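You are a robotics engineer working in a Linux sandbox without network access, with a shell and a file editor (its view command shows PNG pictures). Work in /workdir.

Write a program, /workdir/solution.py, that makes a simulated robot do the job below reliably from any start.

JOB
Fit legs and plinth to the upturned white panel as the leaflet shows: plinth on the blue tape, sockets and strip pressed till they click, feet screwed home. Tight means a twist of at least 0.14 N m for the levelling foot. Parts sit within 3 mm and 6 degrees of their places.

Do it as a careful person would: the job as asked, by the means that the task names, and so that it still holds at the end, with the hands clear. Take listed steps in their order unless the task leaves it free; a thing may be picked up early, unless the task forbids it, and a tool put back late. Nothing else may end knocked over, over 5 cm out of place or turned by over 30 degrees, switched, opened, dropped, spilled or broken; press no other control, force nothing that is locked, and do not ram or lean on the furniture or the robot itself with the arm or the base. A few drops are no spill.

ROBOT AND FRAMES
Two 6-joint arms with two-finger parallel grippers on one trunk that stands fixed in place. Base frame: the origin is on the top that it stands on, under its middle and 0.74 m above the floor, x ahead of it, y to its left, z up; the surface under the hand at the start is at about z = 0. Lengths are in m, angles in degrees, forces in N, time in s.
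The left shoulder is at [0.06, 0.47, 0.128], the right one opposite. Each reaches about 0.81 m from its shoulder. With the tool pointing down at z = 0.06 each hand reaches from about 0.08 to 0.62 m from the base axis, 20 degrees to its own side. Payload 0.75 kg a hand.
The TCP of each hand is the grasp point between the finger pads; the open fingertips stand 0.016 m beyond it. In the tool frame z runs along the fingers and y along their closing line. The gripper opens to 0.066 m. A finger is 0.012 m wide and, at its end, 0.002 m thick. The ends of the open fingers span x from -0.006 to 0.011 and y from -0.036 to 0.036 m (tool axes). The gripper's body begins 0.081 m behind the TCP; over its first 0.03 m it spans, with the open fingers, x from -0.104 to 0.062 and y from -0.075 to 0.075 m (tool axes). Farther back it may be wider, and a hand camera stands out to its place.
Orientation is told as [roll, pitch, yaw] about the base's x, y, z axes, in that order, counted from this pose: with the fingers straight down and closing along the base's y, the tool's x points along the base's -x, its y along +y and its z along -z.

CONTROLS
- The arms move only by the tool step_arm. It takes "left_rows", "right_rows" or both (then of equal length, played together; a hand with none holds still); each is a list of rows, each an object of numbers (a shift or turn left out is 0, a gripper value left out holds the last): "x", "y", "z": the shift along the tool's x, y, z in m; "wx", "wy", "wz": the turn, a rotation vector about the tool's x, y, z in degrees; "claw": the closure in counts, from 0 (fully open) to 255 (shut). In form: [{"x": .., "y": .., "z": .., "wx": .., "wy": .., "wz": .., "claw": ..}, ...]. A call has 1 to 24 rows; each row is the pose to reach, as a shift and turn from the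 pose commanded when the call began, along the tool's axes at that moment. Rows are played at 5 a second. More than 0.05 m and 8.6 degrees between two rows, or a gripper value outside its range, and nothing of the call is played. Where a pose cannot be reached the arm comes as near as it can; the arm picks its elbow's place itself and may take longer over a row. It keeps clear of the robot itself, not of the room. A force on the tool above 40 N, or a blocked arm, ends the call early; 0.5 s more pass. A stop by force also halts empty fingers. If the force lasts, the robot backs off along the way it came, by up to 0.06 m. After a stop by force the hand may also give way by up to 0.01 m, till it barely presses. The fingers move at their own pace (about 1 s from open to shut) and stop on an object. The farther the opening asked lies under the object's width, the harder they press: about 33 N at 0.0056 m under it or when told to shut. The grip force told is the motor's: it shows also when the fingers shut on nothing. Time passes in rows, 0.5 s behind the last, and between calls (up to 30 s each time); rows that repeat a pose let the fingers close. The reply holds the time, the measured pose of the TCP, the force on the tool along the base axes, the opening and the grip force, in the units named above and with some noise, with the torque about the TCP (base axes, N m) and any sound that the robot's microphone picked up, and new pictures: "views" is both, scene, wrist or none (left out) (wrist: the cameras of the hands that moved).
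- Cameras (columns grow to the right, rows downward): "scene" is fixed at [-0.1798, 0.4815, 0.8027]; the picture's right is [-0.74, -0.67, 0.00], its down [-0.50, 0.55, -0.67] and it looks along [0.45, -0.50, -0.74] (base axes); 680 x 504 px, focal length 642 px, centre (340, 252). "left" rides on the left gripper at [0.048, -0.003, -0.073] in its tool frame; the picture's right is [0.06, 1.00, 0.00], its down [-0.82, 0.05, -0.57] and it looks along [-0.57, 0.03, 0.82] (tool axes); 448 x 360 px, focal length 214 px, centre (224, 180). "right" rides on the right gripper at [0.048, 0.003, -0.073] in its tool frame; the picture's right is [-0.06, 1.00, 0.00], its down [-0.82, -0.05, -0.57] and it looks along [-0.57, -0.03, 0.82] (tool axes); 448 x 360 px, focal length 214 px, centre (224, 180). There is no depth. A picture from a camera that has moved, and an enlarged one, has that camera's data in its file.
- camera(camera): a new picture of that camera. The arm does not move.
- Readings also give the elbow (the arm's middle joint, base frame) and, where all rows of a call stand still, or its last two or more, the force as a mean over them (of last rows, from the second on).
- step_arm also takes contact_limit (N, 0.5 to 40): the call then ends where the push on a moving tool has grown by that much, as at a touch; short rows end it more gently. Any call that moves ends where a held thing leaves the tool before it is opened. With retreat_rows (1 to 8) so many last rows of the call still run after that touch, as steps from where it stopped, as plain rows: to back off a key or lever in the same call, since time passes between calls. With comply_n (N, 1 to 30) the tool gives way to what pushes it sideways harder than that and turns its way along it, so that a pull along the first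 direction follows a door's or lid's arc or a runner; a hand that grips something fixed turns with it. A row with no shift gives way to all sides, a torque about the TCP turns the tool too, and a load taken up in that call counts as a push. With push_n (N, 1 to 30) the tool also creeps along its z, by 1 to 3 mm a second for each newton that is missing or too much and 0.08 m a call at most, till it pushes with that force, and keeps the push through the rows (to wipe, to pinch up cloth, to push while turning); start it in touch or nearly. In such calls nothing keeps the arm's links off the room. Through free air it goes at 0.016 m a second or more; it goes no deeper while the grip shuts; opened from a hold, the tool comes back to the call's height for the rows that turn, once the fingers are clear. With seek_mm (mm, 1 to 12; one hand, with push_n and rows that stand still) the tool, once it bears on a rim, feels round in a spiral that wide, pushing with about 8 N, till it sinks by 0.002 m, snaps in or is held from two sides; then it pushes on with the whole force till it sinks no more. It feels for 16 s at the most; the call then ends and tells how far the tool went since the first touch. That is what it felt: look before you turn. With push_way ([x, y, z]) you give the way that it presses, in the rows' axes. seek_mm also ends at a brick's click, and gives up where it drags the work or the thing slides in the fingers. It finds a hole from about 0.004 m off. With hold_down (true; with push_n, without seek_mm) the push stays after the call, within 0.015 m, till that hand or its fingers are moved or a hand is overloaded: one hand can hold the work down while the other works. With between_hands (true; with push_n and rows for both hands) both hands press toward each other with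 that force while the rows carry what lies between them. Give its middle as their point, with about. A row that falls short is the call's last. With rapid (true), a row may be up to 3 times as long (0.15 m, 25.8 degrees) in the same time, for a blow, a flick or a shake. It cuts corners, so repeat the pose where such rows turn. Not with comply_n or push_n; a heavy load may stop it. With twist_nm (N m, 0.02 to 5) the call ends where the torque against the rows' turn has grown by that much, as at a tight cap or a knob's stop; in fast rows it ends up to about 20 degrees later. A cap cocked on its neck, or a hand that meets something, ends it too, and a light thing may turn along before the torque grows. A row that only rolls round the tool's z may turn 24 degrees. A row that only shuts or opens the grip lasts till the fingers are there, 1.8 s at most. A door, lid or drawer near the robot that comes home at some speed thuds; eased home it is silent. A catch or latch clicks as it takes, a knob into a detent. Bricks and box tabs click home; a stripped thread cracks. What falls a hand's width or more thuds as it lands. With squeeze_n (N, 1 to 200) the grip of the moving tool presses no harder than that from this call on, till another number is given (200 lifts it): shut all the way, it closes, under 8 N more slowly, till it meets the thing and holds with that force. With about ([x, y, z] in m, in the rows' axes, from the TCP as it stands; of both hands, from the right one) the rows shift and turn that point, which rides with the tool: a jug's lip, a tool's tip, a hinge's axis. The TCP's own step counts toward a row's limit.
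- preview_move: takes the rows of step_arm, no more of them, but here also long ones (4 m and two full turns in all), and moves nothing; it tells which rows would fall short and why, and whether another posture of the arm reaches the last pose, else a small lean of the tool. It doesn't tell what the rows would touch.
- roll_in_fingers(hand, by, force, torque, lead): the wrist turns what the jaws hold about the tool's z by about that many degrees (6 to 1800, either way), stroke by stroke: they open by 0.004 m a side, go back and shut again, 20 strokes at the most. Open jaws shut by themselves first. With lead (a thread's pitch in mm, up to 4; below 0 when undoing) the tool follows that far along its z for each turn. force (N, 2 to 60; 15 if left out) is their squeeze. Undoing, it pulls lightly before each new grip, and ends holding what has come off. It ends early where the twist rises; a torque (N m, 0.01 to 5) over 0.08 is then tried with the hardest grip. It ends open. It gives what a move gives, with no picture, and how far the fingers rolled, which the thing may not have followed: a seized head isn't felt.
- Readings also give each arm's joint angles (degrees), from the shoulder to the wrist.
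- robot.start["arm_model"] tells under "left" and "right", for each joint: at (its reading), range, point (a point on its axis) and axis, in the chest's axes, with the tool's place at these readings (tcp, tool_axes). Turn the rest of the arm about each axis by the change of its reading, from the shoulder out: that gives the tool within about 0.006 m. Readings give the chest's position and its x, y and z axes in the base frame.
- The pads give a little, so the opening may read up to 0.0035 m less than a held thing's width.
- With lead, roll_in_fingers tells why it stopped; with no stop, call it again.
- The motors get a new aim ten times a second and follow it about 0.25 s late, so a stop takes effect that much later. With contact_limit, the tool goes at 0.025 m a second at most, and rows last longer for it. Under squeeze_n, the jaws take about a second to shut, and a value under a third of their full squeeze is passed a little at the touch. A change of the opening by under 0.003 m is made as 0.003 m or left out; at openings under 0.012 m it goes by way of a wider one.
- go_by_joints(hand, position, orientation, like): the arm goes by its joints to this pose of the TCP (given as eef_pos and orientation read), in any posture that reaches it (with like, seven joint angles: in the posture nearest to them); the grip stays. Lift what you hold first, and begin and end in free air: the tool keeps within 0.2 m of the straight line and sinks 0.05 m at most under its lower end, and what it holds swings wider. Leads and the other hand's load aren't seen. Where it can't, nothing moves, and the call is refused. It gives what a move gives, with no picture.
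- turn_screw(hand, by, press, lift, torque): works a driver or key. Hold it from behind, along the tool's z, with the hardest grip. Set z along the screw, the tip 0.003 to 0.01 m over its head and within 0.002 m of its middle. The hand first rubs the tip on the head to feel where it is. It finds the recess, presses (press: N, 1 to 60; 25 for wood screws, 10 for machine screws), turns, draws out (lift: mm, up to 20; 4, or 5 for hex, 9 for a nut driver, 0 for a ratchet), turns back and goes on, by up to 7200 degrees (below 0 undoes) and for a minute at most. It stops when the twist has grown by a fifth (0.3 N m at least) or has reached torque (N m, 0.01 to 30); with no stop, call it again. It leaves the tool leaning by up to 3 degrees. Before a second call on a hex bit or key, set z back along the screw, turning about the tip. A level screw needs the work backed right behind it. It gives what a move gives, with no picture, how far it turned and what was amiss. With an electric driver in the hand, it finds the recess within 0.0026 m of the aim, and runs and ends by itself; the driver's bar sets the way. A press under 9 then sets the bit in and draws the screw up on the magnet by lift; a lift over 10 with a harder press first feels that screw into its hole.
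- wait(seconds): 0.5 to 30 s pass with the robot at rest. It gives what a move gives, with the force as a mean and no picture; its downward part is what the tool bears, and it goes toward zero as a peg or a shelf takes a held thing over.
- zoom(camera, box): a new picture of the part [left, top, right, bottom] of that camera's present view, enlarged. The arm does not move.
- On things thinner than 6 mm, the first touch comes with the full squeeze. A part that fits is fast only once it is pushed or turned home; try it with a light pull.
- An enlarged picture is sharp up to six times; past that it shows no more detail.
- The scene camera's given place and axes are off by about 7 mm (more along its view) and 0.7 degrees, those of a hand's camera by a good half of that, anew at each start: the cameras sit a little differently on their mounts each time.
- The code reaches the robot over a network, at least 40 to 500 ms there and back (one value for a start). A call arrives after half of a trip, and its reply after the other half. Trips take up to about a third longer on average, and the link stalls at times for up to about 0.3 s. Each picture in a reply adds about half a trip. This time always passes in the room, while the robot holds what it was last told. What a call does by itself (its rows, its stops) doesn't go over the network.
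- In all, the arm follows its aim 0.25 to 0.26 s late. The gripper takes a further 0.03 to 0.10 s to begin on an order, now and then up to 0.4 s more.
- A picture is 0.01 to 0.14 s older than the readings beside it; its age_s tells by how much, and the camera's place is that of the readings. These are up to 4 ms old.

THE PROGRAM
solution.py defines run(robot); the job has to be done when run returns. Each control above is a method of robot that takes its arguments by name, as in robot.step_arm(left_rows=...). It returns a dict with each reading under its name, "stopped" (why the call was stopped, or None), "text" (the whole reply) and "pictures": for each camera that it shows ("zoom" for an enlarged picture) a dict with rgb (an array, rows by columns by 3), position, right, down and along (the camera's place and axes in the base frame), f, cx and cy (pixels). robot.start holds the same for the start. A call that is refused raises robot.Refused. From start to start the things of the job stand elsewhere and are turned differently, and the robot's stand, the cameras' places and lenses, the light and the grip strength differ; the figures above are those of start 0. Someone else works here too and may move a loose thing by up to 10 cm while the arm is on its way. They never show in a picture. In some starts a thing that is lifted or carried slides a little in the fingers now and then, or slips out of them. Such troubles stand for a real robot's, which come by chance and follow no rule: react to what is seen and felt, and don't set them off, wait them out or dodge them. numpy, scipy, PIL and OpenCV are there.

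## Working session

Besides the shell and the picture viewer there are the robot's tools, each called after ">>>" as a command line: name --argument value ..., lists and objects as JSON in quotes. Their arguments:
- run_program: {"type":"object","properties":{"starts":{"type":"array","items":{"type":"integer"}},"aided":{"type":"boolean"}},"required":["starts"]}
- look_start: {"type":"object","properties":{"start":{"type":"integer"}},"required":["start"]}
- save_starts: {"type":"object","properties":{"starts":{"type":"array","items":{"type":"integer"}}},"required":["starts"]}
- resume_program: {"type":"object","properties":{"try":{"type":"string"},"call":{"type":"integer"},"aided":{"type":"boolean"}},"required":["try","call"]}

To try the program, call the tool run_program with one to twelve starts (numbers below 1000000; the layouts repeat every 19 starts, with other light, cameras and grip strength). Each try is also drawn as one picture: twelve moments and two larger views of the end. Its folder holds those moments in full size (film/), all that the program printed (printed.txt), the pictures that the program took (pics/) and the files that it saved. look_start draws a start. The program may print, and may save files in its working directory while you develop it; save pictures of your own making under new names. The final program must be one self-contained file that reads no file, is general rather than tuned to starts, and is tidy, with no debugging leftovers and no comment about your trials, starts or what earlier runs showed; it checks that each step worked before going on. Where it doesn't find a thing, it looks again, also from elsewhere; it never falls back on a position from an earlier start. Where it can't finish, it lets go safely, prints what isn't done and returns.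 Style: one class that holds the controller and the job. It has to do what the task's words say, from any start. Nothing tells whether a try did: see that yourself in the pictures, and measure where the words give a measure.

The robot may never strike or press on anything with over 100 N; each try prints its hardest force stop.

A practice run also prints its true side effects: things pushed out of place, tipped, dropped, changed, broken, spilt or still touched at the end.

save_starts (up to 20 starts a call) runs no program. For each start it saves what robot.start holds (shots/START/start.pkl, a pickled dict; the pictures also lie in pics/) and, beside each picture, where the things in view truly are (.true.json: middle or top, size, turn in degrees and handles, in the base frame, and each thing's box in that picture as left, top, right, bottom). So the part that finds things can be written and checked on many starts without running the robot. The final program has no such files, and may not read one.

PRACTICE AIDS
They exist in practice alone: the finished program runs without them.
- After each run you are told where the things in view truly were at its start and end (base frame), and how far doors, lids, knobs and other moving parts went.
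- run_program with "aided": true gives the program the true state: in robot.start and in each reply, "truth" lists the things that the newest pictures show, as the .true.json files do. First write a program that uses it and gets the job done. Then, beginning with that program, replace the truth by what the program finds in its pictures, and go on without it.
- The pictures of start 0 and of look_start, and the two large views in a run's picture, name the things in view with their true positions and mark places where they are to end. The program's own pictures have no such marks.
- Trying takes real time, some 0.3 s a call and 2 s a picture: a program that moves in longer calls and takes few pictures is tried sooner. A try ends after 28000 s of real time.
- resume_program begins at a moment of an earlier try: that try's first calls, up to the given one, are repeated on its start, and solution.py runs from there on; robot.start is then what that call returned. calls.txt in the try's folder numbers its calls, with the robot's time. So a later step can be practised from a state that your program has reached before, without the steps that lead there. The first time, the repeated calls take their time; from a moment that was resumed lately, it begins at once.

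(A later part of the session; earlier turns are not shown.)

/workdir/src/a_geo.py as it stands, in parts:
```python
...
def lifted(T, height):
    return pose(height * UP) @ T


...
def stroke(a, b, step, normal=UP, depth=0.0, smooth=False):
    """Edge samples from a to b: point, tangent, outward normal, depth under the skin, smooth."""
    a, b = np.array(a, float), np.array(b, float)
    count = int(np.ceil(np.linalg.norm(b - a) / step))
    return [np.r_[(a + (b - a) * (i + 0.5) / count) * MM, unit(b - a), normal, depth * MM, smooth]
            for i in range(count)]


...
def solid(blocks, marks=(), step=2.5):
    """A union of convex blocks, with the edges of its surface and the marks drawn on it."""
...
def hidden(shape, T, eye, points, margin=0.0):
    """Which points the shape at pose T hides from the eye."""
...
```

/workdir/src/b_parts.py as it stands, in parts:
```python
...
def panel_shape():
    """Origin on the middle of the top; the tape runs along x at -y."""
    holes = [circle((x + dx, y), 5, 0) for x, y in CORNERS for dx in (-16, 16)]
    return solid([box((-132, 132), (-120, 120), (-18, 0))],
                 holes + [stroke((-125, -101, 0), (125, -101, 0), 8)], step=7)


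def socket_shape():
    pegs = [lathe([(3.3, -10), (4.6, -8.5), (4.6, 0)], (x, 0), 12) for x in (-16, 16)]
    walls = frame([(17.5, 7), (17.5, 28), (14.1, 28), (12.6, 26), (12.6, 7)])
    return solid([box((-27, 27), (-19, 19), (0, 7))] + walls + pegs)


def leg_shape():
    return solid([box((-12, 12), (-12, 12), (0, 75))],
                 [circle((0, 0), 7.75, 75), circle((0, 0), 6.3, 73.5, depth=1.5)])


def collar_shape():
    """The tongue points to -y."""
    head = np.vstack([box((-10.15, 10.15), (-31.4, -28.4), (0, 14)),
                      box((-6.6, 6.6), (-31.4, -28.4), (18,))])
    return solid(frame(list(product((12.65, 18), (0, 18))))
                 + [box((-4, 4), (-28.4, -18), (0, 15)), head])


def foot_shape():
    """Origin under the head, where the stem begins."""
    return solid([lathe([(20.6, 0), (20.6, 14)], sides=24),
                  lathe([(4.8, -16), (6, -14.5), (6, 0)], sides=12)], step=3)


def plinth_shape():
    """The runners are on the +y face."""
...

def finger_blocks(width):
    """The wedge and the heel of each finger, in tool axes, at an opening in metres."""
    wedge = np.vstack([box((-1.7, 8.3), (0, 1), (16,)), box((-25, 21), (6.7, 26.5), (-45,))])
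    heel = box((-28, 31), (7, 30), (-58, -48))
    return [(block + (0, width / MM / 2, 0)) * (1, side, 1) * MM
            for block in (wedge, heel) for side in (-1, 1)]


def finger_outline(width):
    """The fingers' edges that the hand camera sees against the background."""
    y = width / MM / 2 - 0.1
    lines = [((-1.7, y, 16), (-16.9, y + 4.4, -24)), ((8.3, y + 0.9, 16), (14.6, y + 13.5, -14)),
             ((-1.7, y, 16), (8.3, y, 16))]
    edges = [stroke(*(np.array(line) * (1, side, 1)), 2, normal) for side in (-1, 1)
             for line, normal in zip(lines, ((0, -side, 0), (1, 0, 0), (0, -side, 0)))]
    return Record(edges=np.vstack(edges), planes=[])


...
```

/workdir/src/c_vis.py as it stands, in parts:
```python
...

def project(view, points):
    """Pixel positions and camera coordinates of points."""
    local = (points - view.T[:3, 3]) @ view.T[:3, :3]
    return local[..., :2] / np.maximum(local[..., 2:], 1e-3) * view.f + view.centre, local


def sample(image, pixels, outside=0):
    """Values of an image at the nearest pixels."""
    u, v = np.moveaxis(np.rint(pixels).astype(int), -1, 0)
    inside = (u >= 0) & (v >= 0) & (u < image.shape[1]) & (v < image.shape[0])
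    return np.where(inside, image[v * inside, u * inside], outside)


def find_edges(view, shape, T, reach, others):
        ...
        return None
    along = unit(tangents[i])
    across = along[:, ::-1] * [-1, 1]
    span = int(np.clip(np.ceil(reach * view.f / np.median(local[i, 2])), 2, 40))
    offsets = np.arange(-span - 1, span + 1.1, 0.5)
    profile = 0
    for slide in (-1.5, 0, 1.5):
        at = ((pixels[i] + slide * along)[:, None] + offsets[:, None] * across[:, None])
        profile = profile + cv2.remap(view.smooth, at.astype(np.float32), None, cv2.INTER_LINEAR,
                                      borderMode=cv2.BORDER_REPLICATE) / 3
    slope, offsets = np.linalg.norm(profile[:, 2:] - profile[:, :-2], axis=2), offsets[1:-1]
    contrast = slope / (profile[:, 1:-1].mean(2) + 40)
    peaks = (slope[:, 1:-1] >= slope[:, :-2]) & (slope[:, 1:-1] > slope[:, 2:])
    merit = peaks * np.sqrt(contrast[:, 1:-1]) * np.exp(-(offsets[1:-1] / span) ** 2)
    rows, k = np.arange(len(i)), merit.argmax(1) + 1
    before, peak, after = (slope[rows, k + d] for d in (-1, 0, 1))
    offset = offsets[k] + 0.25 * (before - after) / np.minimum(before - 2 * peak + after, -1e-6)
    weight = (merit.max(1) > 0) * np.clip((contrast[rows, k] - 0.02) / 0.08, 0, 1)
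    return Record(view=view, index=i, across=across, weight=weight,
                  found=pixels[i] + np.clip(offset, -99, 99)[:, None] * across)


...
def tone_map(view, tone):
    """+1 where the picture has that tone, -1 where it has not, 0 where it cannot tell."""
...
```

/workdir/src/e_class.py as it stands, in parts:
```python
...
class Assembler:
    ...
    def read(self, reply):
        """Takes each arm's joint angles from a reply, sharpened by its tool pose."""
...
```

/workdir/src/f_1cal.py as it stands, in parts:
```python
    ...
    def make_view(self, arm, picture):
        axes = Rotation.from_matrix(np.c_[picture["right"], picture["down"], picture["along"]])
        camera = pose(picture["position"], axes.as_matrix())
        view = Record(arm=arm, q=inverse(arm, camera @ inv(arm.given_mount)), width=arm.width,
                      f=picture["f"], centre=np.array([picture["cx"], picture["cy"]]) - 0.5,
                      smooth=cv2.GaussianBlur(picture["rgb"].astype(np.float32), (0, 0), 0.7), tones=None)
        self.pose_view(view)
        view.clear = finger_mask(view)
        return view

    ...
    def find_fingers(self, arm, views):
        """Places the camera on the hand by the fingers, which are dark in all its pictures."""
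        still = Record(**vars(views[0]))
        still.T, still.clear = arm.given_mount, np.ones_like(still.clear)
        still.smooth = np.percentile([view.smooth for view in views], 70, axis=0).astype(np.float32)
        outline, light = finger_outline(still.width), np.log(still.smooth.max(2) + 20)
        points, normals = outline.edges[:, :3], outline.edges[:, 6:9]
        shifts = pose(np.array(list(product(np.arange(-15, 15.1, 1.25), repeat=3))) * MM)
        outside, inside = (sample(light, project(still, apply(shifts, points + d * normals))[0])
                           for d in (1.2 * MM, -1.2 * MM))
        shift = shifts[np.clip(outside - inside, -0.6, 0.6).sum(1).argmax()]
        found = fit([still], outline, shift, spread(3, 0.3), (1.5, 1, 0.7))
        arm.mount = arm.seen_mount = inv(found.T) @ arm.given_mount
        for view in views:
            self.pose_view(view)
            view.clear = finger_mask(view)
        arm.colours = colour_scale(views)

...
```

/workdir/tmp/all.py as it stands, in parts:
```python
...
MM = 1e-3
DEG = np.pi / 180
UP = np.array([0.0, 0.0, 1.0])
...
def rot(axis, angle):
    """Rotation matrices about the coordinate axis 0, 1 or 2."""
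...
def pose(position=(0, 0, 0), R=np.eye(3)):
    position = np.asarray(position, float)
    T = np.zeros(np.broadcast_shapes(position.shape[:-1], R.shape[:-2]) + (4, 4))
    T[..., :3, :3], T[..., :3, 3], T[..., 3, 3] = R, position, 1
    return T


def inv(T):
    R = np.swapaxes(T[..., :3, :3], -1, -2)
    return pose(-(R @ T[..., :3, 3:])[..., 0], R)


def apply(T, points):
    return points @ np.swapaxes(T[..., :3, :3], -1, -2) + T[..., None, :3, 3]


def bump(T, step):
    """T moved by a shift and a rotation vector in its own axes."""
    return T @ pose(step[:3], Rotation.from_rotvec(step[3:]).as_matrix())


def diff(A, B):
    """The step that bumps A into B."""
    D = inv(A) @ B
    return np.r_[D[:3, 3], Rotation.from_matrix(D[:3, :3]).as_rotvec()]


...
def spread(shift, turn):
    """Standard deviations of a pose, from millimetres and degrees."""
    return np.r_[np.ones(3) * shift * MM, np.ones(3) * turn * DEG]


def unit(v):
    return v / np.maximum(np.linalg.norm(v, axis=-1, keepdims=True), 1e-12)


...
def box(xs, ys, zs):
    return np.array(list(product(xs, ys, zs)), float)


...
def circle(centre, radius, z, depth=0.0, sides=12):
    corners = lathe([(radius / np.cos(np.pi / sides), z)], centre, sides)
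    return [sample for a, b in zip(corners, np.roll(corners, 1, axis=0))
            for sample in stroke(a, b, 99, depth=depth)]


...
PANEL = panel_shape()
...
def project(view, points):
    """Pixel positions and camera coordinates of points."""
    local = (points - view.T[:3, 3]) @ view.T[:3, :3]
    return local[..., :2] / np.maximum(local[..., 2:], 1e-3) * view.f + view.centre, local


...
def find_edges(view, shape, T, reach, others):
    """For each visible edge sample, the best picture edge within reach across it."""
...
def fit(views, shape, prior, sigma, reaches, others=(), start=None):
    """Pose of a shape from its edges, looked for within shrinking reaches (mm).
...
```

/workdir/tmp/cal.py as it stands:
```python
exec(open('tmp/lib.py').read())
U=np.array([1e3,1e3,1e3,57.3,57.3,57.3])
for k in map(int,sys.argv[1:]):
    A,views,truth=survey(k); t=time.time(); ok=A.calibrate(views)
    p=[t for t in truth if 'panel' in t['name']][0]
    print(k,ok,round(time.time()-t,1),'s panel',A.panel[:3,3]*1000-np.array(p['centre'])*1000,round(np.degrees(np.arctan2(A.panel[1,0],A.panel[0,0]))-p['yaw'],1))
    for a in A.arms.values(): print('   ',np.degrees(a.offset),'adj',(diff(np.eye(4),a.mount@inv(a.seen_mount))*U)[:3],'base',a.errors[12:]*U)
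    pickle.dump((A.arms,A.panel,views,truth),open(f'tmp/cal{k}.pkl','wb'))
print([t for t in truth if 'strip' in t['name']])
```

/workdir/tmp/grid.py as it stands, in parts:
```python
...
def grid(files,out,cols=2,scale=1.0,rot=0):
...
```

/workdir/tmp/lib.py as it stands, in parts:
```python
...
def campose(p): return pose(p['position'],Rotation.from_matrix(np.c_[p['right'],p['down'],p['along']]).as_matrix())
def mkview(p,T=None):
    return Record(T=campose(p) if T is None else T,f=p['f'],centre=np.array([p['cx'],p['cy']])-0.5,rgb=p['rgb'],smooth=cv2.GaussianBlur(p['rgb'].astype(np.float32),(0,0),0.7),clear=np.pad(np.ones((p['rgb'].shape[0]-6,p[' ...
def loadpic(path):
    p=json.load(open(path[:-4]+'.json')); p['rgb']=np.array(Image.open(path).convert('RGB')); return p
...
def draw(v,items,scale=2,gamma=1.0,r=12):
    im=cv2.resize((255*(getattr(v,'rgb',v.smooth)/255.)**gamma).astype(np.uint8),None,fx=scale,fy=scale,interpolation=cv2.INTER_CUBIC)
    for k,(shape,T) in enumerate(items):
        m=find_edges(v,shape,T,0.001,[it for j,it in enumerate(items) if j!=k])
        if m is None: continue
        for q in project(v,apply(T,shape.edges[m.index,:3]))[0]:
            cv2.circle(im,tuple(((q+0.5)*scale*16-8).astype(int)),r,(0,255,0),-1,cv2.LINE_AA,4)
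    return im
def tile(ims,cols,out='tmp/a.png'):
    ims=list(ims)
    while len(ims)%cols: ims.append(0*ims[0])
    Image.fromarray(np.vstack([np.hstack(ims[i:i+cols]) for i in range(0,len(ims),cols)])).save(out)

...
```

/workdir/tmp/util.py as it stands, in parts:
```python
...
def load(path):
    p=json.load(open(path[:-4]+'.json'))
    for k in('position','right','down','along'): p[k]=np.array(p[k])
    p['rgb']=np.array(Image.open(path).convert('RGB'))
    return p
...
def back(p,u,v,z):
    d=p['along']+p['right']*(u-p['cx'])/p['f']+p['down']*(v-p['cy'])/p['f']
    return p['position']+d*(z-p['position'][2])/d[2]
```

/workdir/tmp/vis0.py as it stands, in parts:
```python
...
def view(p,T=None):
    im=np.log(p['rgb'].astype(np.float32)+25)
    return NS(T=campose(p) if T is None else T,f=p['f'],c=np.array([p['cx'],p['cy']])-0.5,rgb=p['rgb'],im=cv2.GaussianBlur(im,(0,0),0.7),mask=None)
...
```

View /workdir/tmp/a.png

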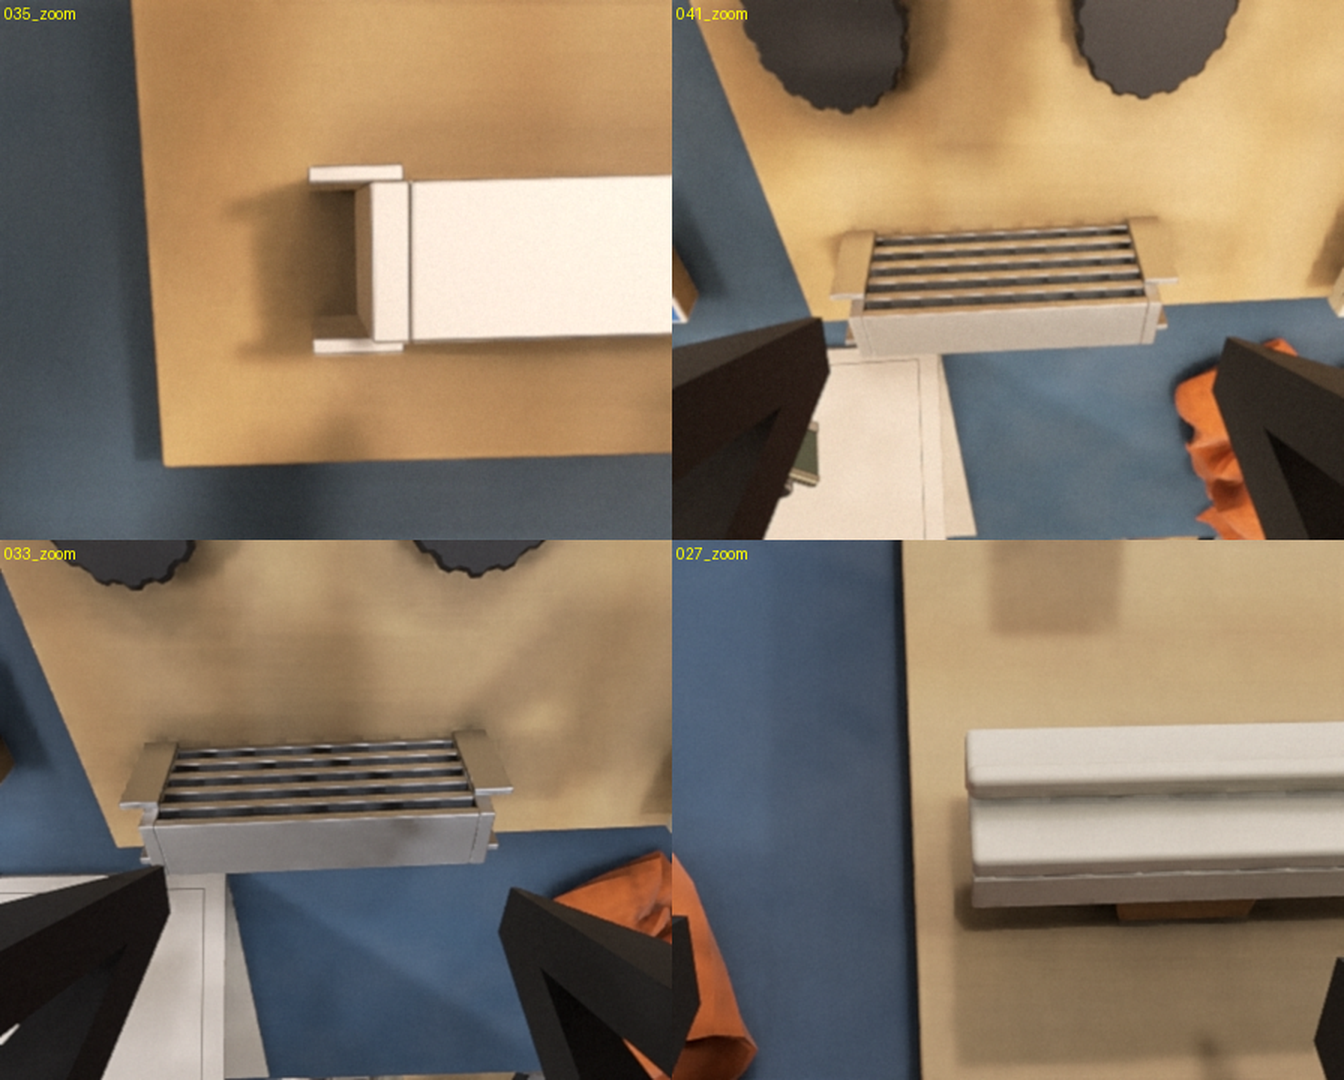

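```bash
cd /workdir && cat > tmp/pf.py <<'EOF'
exec(open('tmp/lib.py').read())
def seg(a,b,n=10,normal=UP):
    a,b=np.array(a,float),np.array(b,float); return [np.r_[(a+(b-a)*t)*MM,unit(b-a),normal,0,0] for t in np.linspace(0.12,0.88,n)]
def boxedges(xs,ys,zs,n=8):
    V=box(xs,ys,zs); c=V.mean(0); E=[]
    for i in range(8):
        for b in(1,2,4):
            if not i&b: E+=seg(V[i],V[i|b],n,unit(np.sign(np.round((V[i]+V[i|b])/2-c,6))))
    return E
def planes(xs,ys,zs): return np.array([[-1,0,0,min(xs)*MM],[1,0,0,-max(xs)*MM],[0,-1,0,min(ys)*MM],[0,1,0,-max(ys)*MM],[0,0,-1,min(zs)*MM],[0,0,1,-max(zs)*MM]])
def boxes(bs,n=8): return Record(edges=np.array([e for b in bs for e in boxedges(*b,n)]),planes=[planes(*b) for b in bs])
def pfit(make,P0,views,Ts,sig,reaches=(2,1.2,0.8,0.6),psig=2,free=None):
    P=dict(P0); free=free or list(P0); T0=list(Ts); n=len(free)
    for reach in reaches:
        for it in range(3):
            sh=make(**P); dE=[(make(**{**P,k:P[k]+.01}).edges[:,:3]-sh.edges[:,:3])/.01 for k in free]
            if it==0: ms=[find_edges(v,sh,T,reach*MM,()) for v,T in zip(views,Ts)]
            N=n+6*len(Ts); H=np.diag(np.r_[np.ones(n)/psig**2,np.tile(1/sig**2,len(Ts))]); g=-H@np.r_[[P[k]-P0[k] for k in free],np.concatenate([diff(a,b) for a,b in zip(T0,Ts)])]
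            for i,(m,T) in enumerate(zip(ms,Ts)):
                if m is None: continue
                X=sh.edges[m.index,:3]; u,Y=project(m.view,apply(T,X)); r=((m.found-u)*m.across).sum(1); z=m.view.f/Y[:,2]
                a=np.c_[m.across,-(m.across*Y[:,:2]).sum(1)/Y[:,2]]*z[:,None]@(m.view.T[:3,:3].T@T[:3,:3])
                J=np.c_[np.array([(a*d[m.index]).sum(1) for d in dE]).T,a,np.cross(X,a)]; sc=np.maximum(.6,.3*reach*MM*z); w=.3*m.weight/(sc*(1+(r/sc)**2))**2
                ix=np.r_[:n,n+6*i:n+6*i+6]; H[np.ix_(ix,ix)]+=J.T@(J*w[:,None]); g[ix]+=J.T@(w*r)
            x=np.linalg.solve(H,g); P.update({k:P[k]+d for k,d in zip(free,x)}); Ts=[bump(T,d) for T,d in zip(Ts,x[n:].reshape(-1,6))]
    print({k:(round(float(P[k]),2),round(float(s),2)) for k,s in zip(free,np.sqrt(np.diag(np.linalg.inv(H))))})
    return P,Ts
def pnp(v,X,U,T):
    X=np.array(X)*MM
    s=least_squares(lambda d:np.r_[(project(v,apply(bump(T,d),X))[0]-U).ravel(),d[3:]*20,d[:3]*50],np.zeros(6)); return bump(T,s.x)
def V(path): return mkview(loadpic(path))
EOF
cat > tmp/t.py <<'EOF'
exec(open('tmp/pf.py').read())
vs=[];Ts=[]
for k in (1,2,4,11,13,14,17,18):
    arms,panel,views,truth=pickle.load(open(f'tmp/cal{k}.pkl','rb'))
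    for t in truth:
        if 'strip' in t['name']: print(t)
    for v in views:
        if fit([v],PANEL,panel,spread(2,.5),(2,)).seen>90: vs.append(v); Ts.append(panel)
def pan(X,Yf,Yb,t,r,hf,hb,hx,t2):
    E=seg((-X,-Yf,0),(X,-Yf,0),30)+seg((-X,Yb,0),(X,Yb,0),30)+seg((-X,-Yf,0),(-X,Yb,0),30)+seg((X,-Yf,0),(X,Yb,0),30)+seg((-X,-t,0),(X,-t,0),30)
    for s in(-1,1):
        for y in(-hf,hb):
            for d in(-16,16): E+=circle((s*hx+d,y),r,0)
    return Record(edges=np.array(E),planes=[])
P0=dict(X=132,Yf=120,Yb=120,t=101,r=5,hf=70,hb=70,hx=90,t2=0)
pfit(pan,P0,vs,Ts,spread(3,.5),(2,1.5),free=['X','Yf','Yb','t','r','hf'])
def grille(X=49.2,Y=8.8,H=45,fh=33,fx=45.2,ft=10.5,f0=0):
    return boxes([((-X,X),(-Y,Y),(0,H))]+[((s*fx,s*56),(t*Y,t*ft),(f0,fh)) for s in(-1,1) for t in(-1,1)])
vs=[V('runs/009_start2/pics/041_zoom.png'),V('runs/010_start0/pics/033_zoom.png'),V('runs/009_start2/pics/035_zoom.png'),V('runs/010_start0/pics/042_zoom.png')]
T2=pose([.444,.274,.022],rot(2,-89*DEG)); T0=pose([.408,.255,.022],rot(2,-89*DEG))
X=[(49,-8.8,45),(49,8.8,45),(-49,8.8,45),(-49,-8.8,45),(56,-10.5,0),(-56,-10.5,0)]
Ts=[pnp(vs[0],X,(np.array([(849,313),(860,356),(1153,343),(1160,298),(845,233),(1156,218)])-[672,0])/1.5,T2),pnp(vs[1],X,(np.array([(141,824),(151,872),(485,862),(493,811),(147,743),(482,731)])-[0,540])/1.5,T0)]
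X=[(49,-8.8,45),(49,8.8,45),(56,-10.5,33),(56,10.5,33),(25,-8.8,45)]
Ts+=[pnp(vs[2],X[:4],np.array([(371,182),(374,341),(309,167),(314,352)])/1.5,T2),pnp(vs[3],X[:4],np.array([(1070,498),(1074,591),(1037,488),(1042,597)])-[896,360],T0)]
P,Ts=pfit(grille,dict(X=49.2,Y=8.8,fh=33,fx=45.2,ft=10.5,f0=0),vs,Ts,spread(3,2))
tile([draw(v,[(grille(**P),T)],1) for v,T in zip(vs[:3],Ts)],3)
EOF
python3 tmp/t.py
```

```text
{'name': 'plinth sealing strip', 'centre': [0.34, 0.361, 0.041], 'size': [0.264, 0.021, 0.015], 'yaw': -1.0, 'tilt': 0, 'foot_top_z': [0.033, 0.048]}
{'name': 'plinth sealing strip', 'centre': [0.339, 0.36, 0.041], 'size': [0.264, 0.021, 0.015], 'yaw': 2.0, 'tilt': 0, 'foot_top_z': [0.033, 0.048]}
{'X': (132.38, 0.04), 'Yf': (120.48, 0.09), 'Yb': (120.33, 0.06), 't': (101.25, 0.09), 'r': (4.52, 0.02), 'hf': (69.92, 0.08)}
{'X': (49.24, 0.1), 'Y': (8.69, 0.08), 'fh': (33.21, 0.26), 'fx': (45.13, 0.1), 'ft': (10.7, 0.11), 'f0': (-1.77, 0.43)}
```

View /workdir/tmp/a.png

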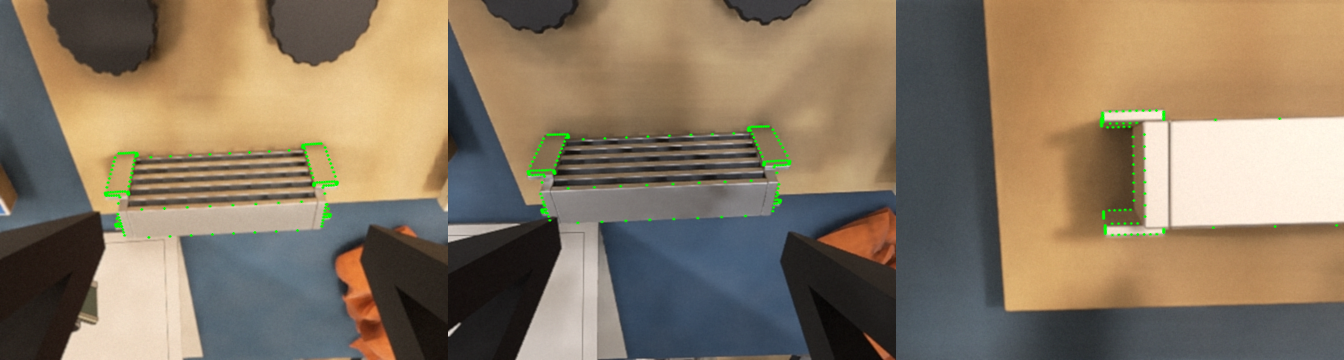

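```bash
cd /workdir && cat > tmp/t.py <<'EOF'
exec(open('tmp/pf.py').read())
def pan(X,Yf,Yb,t,r):
    E=seg((-X,-Yf,0),(X,-Yf,0),30)+seg((-X,Yb,0),(X,Yb,0),30)+seg((-X,-Yf,0),(-X,Yb,0),30)+seg((X,-Yf,0),(X,Yb,0),30)+seg((-X,-t,0),(X,-t,0),30)
    for s in(-1,1):
        for y in(-70,70):
            for d in(-16,16): E+=circle((s*90+d,y),r,0)
    return Record(edges=np.array(E),planes=[])
for gam in(1,1.6,2.2):
  for ks in((1,2),(4,11),(13,14),(17,18)):
    vs=[];Ts=[]
    for k in ks:
        arms,panel,views,truth=pickle.load(open(f'tmp/cal{k}.pkl','rb')); log=pickle.load(open(f'runs/013_start{k}/log.pkl','rb'))[2]
        for v,(h,r,c) in zip(views,log):
            if fit([v],PANEL,panel,spread(2,.5),(2,)).seen>90: v.smooth=cv2.GaussianBlur(255*(c['pictures'][h]['rgb'].astype(np.float32)/255)**gam,(0,0),.7); vs.append(v); Ts.append(panel)
    print(gam,end=' '); pfit(pan,dict(X=132,Yf=120,Yb=120,t=101,r=5),vs,Ts,spread(3,.5),(2,1.5))
def strip(pz=9,fw=1.6,W=10.5):
    E=boxedges((-132,-90),(-W,W),(0,pz),14)+boxedges((-132,-90),(-fw,fw),(pz,15),14)
    E=np.array(E); return Record(edges=E[np.abs(E[:,0]+0.09)>1e-6],planes=[planes((-132,132),(-W,W),(0,pz)),planes((-132,132),(-fw,fw),(pz,15))])
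vs=[V('runs/010_start0/pics/022_zoom.png'),V('runs/010_start0/pics/027_zoom.png')]
T=pose([.296,.391,.033],rot(2,181*DEG))
Ts=[pnp(vs[0],[(-132,-10.5,9),(-132,10.5,9),(-132,0,15),(-100,-10.5,9)],np.array([(738,173),(638,173),(689,175),(741,20)])-[448,0],T),
pnp(vs[1],[(-132,-10.5,0),(-132,-10.5,9),(-132,10.5,9),(-132,0,15),(-85,-10.5,0)],(np.array([(974,907),(972,865),(967,730),(966,770),(1344,897)])-[672,540])/1.5,T)]
P,Ts=pfit(strip,dict(pz=9,fw=1.6),vs,Ts,spread(3,1),(1,.8,.6))
print([T[:3,3] for T in Ts],[v.T[:3,2] for v in vs])
tile([draw(v,[(strip(**P),T)],1) for v,T in zip(vs,Ts)],2)
EOF
python3 tmp/t.py
```

```text
1 {'X': (132.36, 0.08), 'Yf': (120.71, 0.12), 'Yb': (120.25, 0.1), 't': (101.39, 0.11), 'r': (4.5, 0.04)}
1 {'X': (132.29, 0.08), 'Yf': (120.53, 0.09), 'Yb': (120.21, 0.12), 't': (101.26, 0.08), 'r': (4.6, 0.03)}
1 {'X': (132.48, 0.07), 'Yf': (120.45, 0.09), 'Yb': (120.48, 0.14), 't': (101.36, 0.08), 'r': (4.47, 0.03)}
1 {'X': (132.48, 0.08), 'Yf': (120.55, 0.09), 'Yb': (120.47, 0.16), 't': (101.31, 0.08), 'r': (4.47, 0.04)}
1.6 {'X': (132.23, 0.08), 'Yf': (120.65, 0.12), 'Yb': (120.15, 0.1), 't': (101.31, 0.11), 'r': (4.68, 0.03)}
1.6 {'X': (132.17, 0.08), 'Yf': (120.45, 0.09), 'Yb': (120.1, 0.12), 't': (101.18, 0.08), 'r': (4.78, 0.03)}
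1.6 {'X': (132.33, 0.07), 'Yf': (120.39, 0.09), 'Yb': (120.38, 0.14), 't': (101.28, 0.07), 'r': (4.63, 0.03)}
1.6 {'X': (132.27, 0.08), 'Yf': (120.45, 0.09), 'Yb': (120.32, 0.16), 't': (101.2, 0.08), 'r': (4.68, 0.04)}
2.2 {'X': (132.11, 0.08), 'Yf': (120.58, 0.12), 'Yb': (120.06, 0.1), 't': (101.24, 0.11), 'r': (4.81, 0.03)}
2.2 {'X': (132.07, 0.08), 'Yf': (120.39, 0.09), 'Yb': (120.01, 0.12), 't': (101.12, 0.08), 'r': (4.9, 0.03)}
2.2 {'X': (132.22, 0.07), 'Yf': (120.35, 0.09), 'Yb': (120.3, 0.14), 't': (101.23, 0.07), 'r': (4.74, 0.03)}
2.2 {'X': (132.12, 0.08), 'Yf': (120.36, 0.09), 'Yb': (120.19, 0.15), 't': (101.12, 0.08), 'r': (4.84, 0.03)}
{'pz': (9.53, 0.26), 'fw': (2.49, 0.19)}
[array([0.3 , 0.38, 0.01]), array([0.3 , 0.39, 0.05])] [array([ 0.34,  0.04, -0.94]), array([-0.04, -0.34, -0.94])]
```

View /workdir/tmp/a.png

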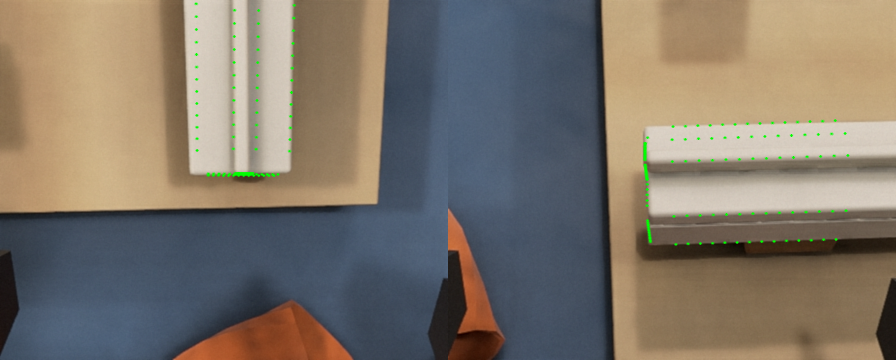

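```bash
cd /workdir && python3 - <<'EOF'
s=open('src/c_vis.py').read()
s=s.replace('''        profile = profile + cv2.remap(view.smooth, at''','''        profile = profile + cv2.remap(view.light, at''')
s=s.replace('''    contrast = slope / (profile[:, 1:-1].mean(2) + 40)
''','''    contrast = slope / (2.2 * profile[:, 1:-1].mean(2) + 0.025)
''')
s=s.replace("np.minimum(before - 2 * peak + after, -1e-6)","np.minimum(before - 2 * peak + after, -1e-9)")
s=s.replace('''def project(view''','''def develop(view, rgb):
    """Keeps a picture smoothed, once as it looks and once in linear light for its edges."""
    rgb = rgb.astype(np.float32)
    view.smooth, view.light = (cv2.GaussianBlur(image, (0, 0), 0.7) for image in (rgb, (rgb / 255) ** 2.2))
    view.tones = None


def project(view''')
s+='''

# ---------------------------------------------------------------- searching

CELL, LAYER = 3 * MM, 4 * MM
TONES = ("edge", "black", "grey", "red", "green", "wood", "white", "table")


def edge_map(view):
    slopes = [cv2.Sobel(view.smooth, -1, dx, 1 - dx) / 8 for dx in (0, 1)]
    contrast = np.sqrt((slopes[0] ** 2 + slopes[1] ** 2).sum(2)) / (view.smooth.mean(2) + 40)
    size = 2 * int(0.5 * CELL * view.f / view.T[2, 3]) + 1
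    strength = cv2.dilate(np.clip((contrast - 0.03) / 0.07, 0, 1), np.ones((size, size)))
    return (2 * strength - 1) * view.clear


def gather(views, low, high):
    """How far the pictures agree on each tone, for every cell of a block of the room."""
    xs, ys = (np.arange(a, b, CELL) for a, b in zip(low, high))
    cells = np.stack(np.meshgrid(xs, ys, indexing="ij"), -1)
    votes = np.zeros((32, len(xs), len(ys), len(TONES) + 1), np.float32)
    for view in views:
        maps = np.dstack([edge_map(view)] + [tone_map(view, tone) for tone in TONES[1:]]
                         + [view.clear]).astype(np.float32)
        local = project(view, np.dstack([cells, np.full(cells.shape[:2], 0.05)]))[1]
        weight = np.exp(-(local ** 2).sum(2) / 0.3 ** 2) * (local[..., 2] > 0.04)
        weight = weight[..., None].astype(np.float32)
        lens = np.array([[view.f, 0, view.centre[0]], [0, view.f, view.centre[1]], [0, 0, 1]])
        for k, layer in enumerate(votes):
            plane = np.array([[0, CELL, xs[0]], [CELL, 0, ys[0]], [0, 0, k * LAYER], [0, 0, 1]])
            layer += weight * cv2.warpPerspective(maps, lens @ inv(view.T)[:3] @ plane, (len(ys), len(xs)),
                                                  flags=cv2.WARP_INVERSE_MAP | cv2.INTER_NEAREST)
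    return Record(cells=cells, seen=votes[0, ..., -1].copy(),
                  votes={tone: votes[..., i] / (votes[..., -1] + 0.15) for i, tone in enumerate(TONES)})


def top_points(shape, R, count=40):
    """About so many points of the shape's upper side, when it is turned by R."""
    corners = shape.corners @ R.T
    spots = np.random.default_rng(0).uniform(corners.min(0), corners.max(0), (4 * count, 3))
    spots[:, 2] = top_height(shape, pose(R=R), spots[:, :2], -0.8 * MM)
    return spots[np.isfinite(spots[:, 2])][:count]


def propose(grid, kind):
    """Likely resting poses of a kind of part, the best first."""
    pad, (nx, ny) = int(kind.radius / CELL) + 2, grid.cells.shape[:2]
    maps = [np.pad(grid.votes[tone], ((0, 0), (pad, pad), (pad, pad))) for tone in (kind.tone, "edge")]
    proposals = []
    for rest in kind.rests:
        rest = pose(-apply(rest, kind.middle[None])[0] * [1, 1, 0]) @ rest
        edges = kind.edges[kind.edges[:, 10] == 0]
        probes = apply(rest, edges[:, :3] + (edges[:, 9:10] + 0.5 * MM) * edges[:, 6:9])
        edges = apply(rest, edges[~hidden(kind, rest, 0.25 * UP, probes), :3])
        sets = (top_points(kind, rest[:3, :3], 25) + rest[:3, 3], edges[::len(edges) // 45 + 1])
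        step = min(12, 3.2 * MM / kind.radius / DEG * 1.5)
        poses = [pose(height * UP, rot(2, yaw * DEG)) for height in (0, 0.02)
                 for yaw in np.arange(0, 360 / turns_alike(kind, rest), step)]
        scores = np.zeros((len(poses), nx, ny), np.float32)
        for score, T in zip(scores, poses):
            for votes, points, share in zip(maps, sets, (0.5, 1.0)):
                total = np.zeros_like(score)
                for i, j, k in np.rint(apply(T, points) / [CELL, CELL, LAYER]).astype(int):
                    total += votes[min(max(k, 0), len(votes) - 1), pad + i:pad + i + nx, pad + j:pad + j + ny]
                score += share * total / len(points)
        best = scores.max(0)
        for i, j in np.argwhere((best == cv2.dilate(best, np.ones((9, 9)))) & (best > 0)):
            at = pose(np.r_[grid.cells[i, j], 0])
            for k in np.argsort(-scores[:, i, j])[:1]:
                proposals.append((best[i, j], at @ poses[k] @ rest))
    return sorted(proposals, key=lambda proposal: -proposal[0])


def turns_alike(kind, rest):
    """How many turns about the vertical leave a resting part looking the same."""
    return sum(np.allclose(rest[2, :3] @ S[:3, :3], rest[2, :3], atol=0.02) for S in kind.symmetries)


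def coverage(views, kind, T):
    """How well the part's upper side has its tone in the pictures, from -1 to 1."""
    points = top_points(kind, T[:3, :3]) + T[:3, 3]
    votes = np.concatenate([sample(tone_map(view, kind.tone), project(view, points)[0]) for view in views])
    return votes.sum() / (np.abs(votes).sum() + 5)
'''
open('src/c_vis.py','w').write(s)
s=open('src/a_geo.py').read()
s+='''

def top_height(shape, T, spots, margin=0.0):
    """Height of the shape's upper side over spots (x, y); -inf beside it."""
    top = np.full(spots.shape[:-1], -np.inf)
    for P in shape.planes:
        P = P @ inv(T)
        rise = np.where(np.abs(P[:, 2]) < 1e-6, 1e-6, P[:, 2])
        z = (margin - P[:, 3] - spots @ P[:, :2].T) / rise
        high, low = z[..., rise > 0].min(-1), z[..., rise < 0].max(-1)
        top = np.maximum(top, np.where(high >= low, high, -np.inf))
    return top
'''
open('src/a_geo.py','w').write(s)
s=open('src/f_1cal.py').read()
s=s.replace('''np.array([picture["cx"], picture["cy"]]) - 0.5,
                      smooth=cv2.GaussianBlur(picture["rgb"].astype(np.float32), (0, 0), 0.7), tones=None)
''','''np.array([picture["cx"], picture["cy"]]) - 0.5)
        develop(view, picture["rgb"])
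''')
s=s.replace('''        still.smooth = np.percentile([view.smooth for view in views], 70, axis=0).astype(np.float32)
''','''        still.light = np.percentile([view.light for view in views], 70, axis=0).astype(np.float32)
''').replace("np.log(still.smooth.max(2) + 20)","np.log(still.light.max(2) + 0.02) / 2")
open('src/f_1cal.py','w').write(s)
s=open('src/b_parts.py').read()
s=s.replace("y = width / MM / 2 - 0.1","y = width / MM / 2 - 0.2").replace("stroke((-125, -101, 0), (125, -101, 0), 8)","stroke((-125, -101.1, 0), (125, -101.1, 0), 8)")
s=s.replace('''def finger_blocks''','''def grille_shape():
    flanges = [box((45.2 * end, 56 * end), (8.8 * side, 10.6 * side), (0, 33.5))
               for end in (-1, 1) for side in (-1, 1)]
    return solid([box((-49.2, 49.2), (-8.8, 8.8), (0, 45))] + flanges, step=3)


def strip_shape():
    """A channel that opens downward, with a fin on its back."""
    walls = [box((-132, 132), (8.5 * side, 10.5 * side), (0, 6.5)) for side in (-1, 1)]
    return solid(walls + [box((-132, 132), (-10.5, 10.5), (6.5, 8.5)),
                          box((-132, 132), (-1.7, 1.7), (8.5, 15))], step=5)


def kind_of_part(name, shape, tone, count, order, tilts, sunk=None):
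    """Adds to a shape how it looks, how many there are, its symmetry and how it can lie.

    tilts are (axis, degrees) of the ways it lies on a flat top; sunk is how deep (mm) it
    stands upright in the tray's holes.
    """
    turns = [rot(axis, angle * DEG) for axis, angle in tilts]
    shape.rests = [pose(-(shape.corners @ R[2]).min() * UP, R) for R in turns]
    if sunk is not None:
        shape.rests.append(lifted(shape.rests[0], -sunk * MM))
    shape.name, shape.tone, shape.count = name, tone, count
    shape.symmetries = pose(R=rot(2, np.arange(order) * 2 * np.pi / order))
    return shape


def finger_blocks''')
s+='''SOCKET = kind_of_part("socket", socket_shape(), "black", 4, 2,
                      [(0, 0), (0, 33), (0, 93), (0, 180), (1, 52), (1, 114)], sunk=10)
LEG = kind_of_part("leg", leg_shape(), "grey", 4, 4, [(0, 0), (0, 90), (0, 180)])
COLLAR = kind_of_part("collar", collar_shape(), "red", 2, 1,
                      [(0, 0), (0, 180), (0, -90), (1, 90), (1, -90)])
FOOT = kind_of_part("foot", foot_shape(), "black", 4, 24, [(0, 0), (0, 46), (0, 90), (0, 180)], sunk=16)
PLINTH = kind_of_part("plinth", plinth_shape(), "green", 1, 1, [(0, 0), (0, 90), (0, -90), (0, 180)])
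GRILLE = kind_of_part("grille", grille_shape(), "grey", 1, 2, [(0, 0), (0, 90), (0, 180)])
STRIP = kind_of_part("strip", strip_shape(), "grey", 1, 2, [(0, 0), (0, 90), (0, 144)], sunk=-11)
KINDS = (PLINTH, STRIP, GRILLE, COLLAR, LEG, SOCKET, FOOT)
'''
open('src/b_parts.py','w').write(s)
s=open('tmp/lib.py').read()
s=s.replace("def mkview(p,T=None):\n    return Record(","def mkview(p,T=None):\n    v=Record(").replace("np.uint8),3))\n","np.uint8),3)); develop(v,p['rgb']); return v\n")
open('tmp/lib.py','w').write(s)
EOF
cat > tmp/t.py <<'EOF'
exec(open('tmp/lib.py').read())
k=int(sys.argv[1]); arms,panel,views,truth=pickle.load(open(f'tmp/cal{k}.pkl','rb'))
t=time.time(); g=gather(views,(0.04,-0.56),(0.58,0.52)); print('gather',time.time()-t)
def im(z):
    o=np.full(g.seen.shape+(3,),(255,0,255),np.uint8)
    for t,c in dict(table=(0,0,160),wood=(170,120,40),grey=(130,130,130),white=(255,255,255),green=(0,200,0),red=(255,0,0),black=(0,0,0)).items(): o[g.votes[t][z]>0.2]=c
    return o[::-1,::-1]
gr=lambda a:np.dstack([np.clip(a,0,255).astype(np.uint8)[::-1,::-1]]*3)
tile([cv2.resize(x,None,fx=1.3,fy=1.3) for x in (im(0),im(9),im(24),gr(g.seen*100),gr(g.votes['edge'][9]*127+127),gr(g.votes['edge'][24]*127+127))],3)
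for kind in KINDS:
    t=time.time(); P=propose(g,kind); t1=time.time()-t; out=[]
    for sc,T in P[:16 if kind.count>1 else 5]:
        c=apply(T,kind.middle[None])[0]; vs=sorted([v for v in views if sample(v.clear,project(v,c)[0])],key=lambda v:np.linalg.norm(v.T[:3,3]-c))[:5]
        if not vs: continue
        f=fit(vs,kind,T,spread(4,8),(4,3,2,1.2)); c=apply(f.T,kind.middle[None])[0]
        near=min([(np.linalg.norm(c-x['centre']),x['tilt']) for x in truth if kind.name in x['name'].split()[-1]]+[(9,0)])
        out.append('%.2f/%.2f/%.2f t%d%s'%(sc,f.support,coverage(vs,kind,f.T),np.degrees(np.arccos(f.T[2,2])),'*%d'%near[1] if near[0]<0.012 else ''))
    print(kind.name,len(P),'%.1f %.1f'%(t1,time.time()-t-t1),' | '.join(out))
EOF
export OMP_NUM_THREADS=1 OPENBLAS_NUM_THREADS=1; (python3 tmp/cal.py 1 2 4 11 > tmp/o1.txt 2>&1 & python3 tmp/cal.py 13 14 17 18 > tmp/o2.txt 2>&1; wait); grep -h panel tmp/o1.txt tmp/o2.txt; python3 tmp/t.py 1
```

```text
1 True 4.7 s panel [-0.2   2.74  9.  ] -0.0
2 True 4.5 s panel [1.04 2.4  9.  ] 0.6
4 True 4.3 s panel [-0.49 -5.06  9.  ] -0.6
11 True 4.2 s panel [1.01 1.12 9.  ] -0.1
13 True 4.3 s panel [-2.71 -0.33  9.  ] -0.0
14 True 4.6 s panel [-6.05  3.23  9.  ] 0.5
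17 True 4.6 s panel [ 5.27 -1.64  9.  ] -0.7
18 True 3.9 s panel [-0.49  4.08  9.  ] 0.2
gather 0.7848126888275146
plinth 306 1.5 0.1 0.73/0.34/0.80 t2 | 0.63/0.32/0.87 t2 | 0.58/0.28/0.73 t1 | 0.45/0.23/0.43 t1 | 0.37/0.28/0.14 t176
strip 612 1.1 0.1 0.93/0.37/0.87 t84 | 0.93/0.35/0.88 t87 | 0.93/0.38/0.81 t86 | 0.91/0.65/0.95 t12*0 | 0.91/0.32/0.82 t95
grille 515 0.3 0.1 1.03/0.76/0.87 t0*0 | 1.03/0.69/0.85 t179*0 | 1.02/0.26/0.88 t85 | 0.99/0.17/0.90 t87 | 0.97/0.36/0.92 t177
collar 383 0.4 0.5 1.29/0.83/0.91 t0*0 | 1.28/0.79/0.91 t178*0 | 1.26/0.78/0.90 t179*0 | 1.24/0.79/0.94 t0*0 | 1.09/0.35/0.39 t91 | 1.08/0.39/0.41 t88 | 1.04/0.37/0.46 t89 | 1.04/0.33/0.50 t89 | 1.02/0.29/0.40 t88 | 0.97/0.28/0.11 t89 | 0.96/0.33/0.57 t88 | 0.94/0.46/0.60 t92 | 0.45/0.38/-0.97 t87 | 0.45/0.38/-0.97 t87 | 0.44/0.35/-0.97 t91 | 0.44/0.38/-0.96 t92
leg 415 0.1 0.3 1.22/0.38/0.97 t174 | 1.16/0.38/0.97 t1 | 1.15/0.41/0.55 t90 | 1.14/0.27/0.81 t177 | 1.13/0.24/0.37 t177 | 1.12/0.22/0.96 t177 | 1.10/0.29/0.92 t4 | 1.09/0.29/0.37 t0 | 1.08/0.38/0.65 t89 | 1.07/0.53/0.95 t90 | 1.05/0.12/0.97 t175 | 1.05/0.28/0.58 t0 | 1.05/0.47/0.87 t90 | 1.05/0.54/0.94 t91 | 1.04/0.59/0.92 t90 | 1.04/0.49/0.91 t89
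socket 467 0.6 0.6 1.24/0.60/0.97 t31*33 | 1.17/0.62/0.73 t0*0 | 1.16/0.66/0.78 t0*0 | 1.11/0.29/0.51 t53*0 | 1.08/0.24/0.93 t2*33 | 1.08/0.33/0.81 t49*0 | 1.07/0.65/0.85 t31*33 | 1.05/0.29/0.73 t112*33 | 1.05/0.53/0.73 t174*0 | 1.05/0.31/0.85 t1*33 | 1.05/0.26/0.92 t178*33 | 1.05/0.34/0.57 t116*0 | 1.04/0.28/0.73 t97*33 | 1.03/0.45/0.61 t173 | 1.00/0.36/0.43 t2*0 | 1.00/0.28/0.54 t93
foot 467 0.2 0.3 1.27/0.60/0.86 t47*47 | 1.25/0.37/0.90 t4 | 1.25/0.78/0.80 t5*0 | 1.23/0.61/0.57 t4*0 | 1.22/0.30/0.95 t5 | 1.21/0.33/0.86 t89 | 1.20/0.78/0.52 t4*0 | 1.20/0.80/0.74 t5*0 | 1.19/0.29/0.95 t89 | 1.19/0.33/0.97 t91 | 1.18/0.41/0.76 t44 | 1.16/0.32/0.68 t4 | 1.16/0.36/0.87 t88 | 1.16/0.36/0.73 t2 | 1.14/0.41/0.83 t49 | 1.14/0.29/0.92 t176
```

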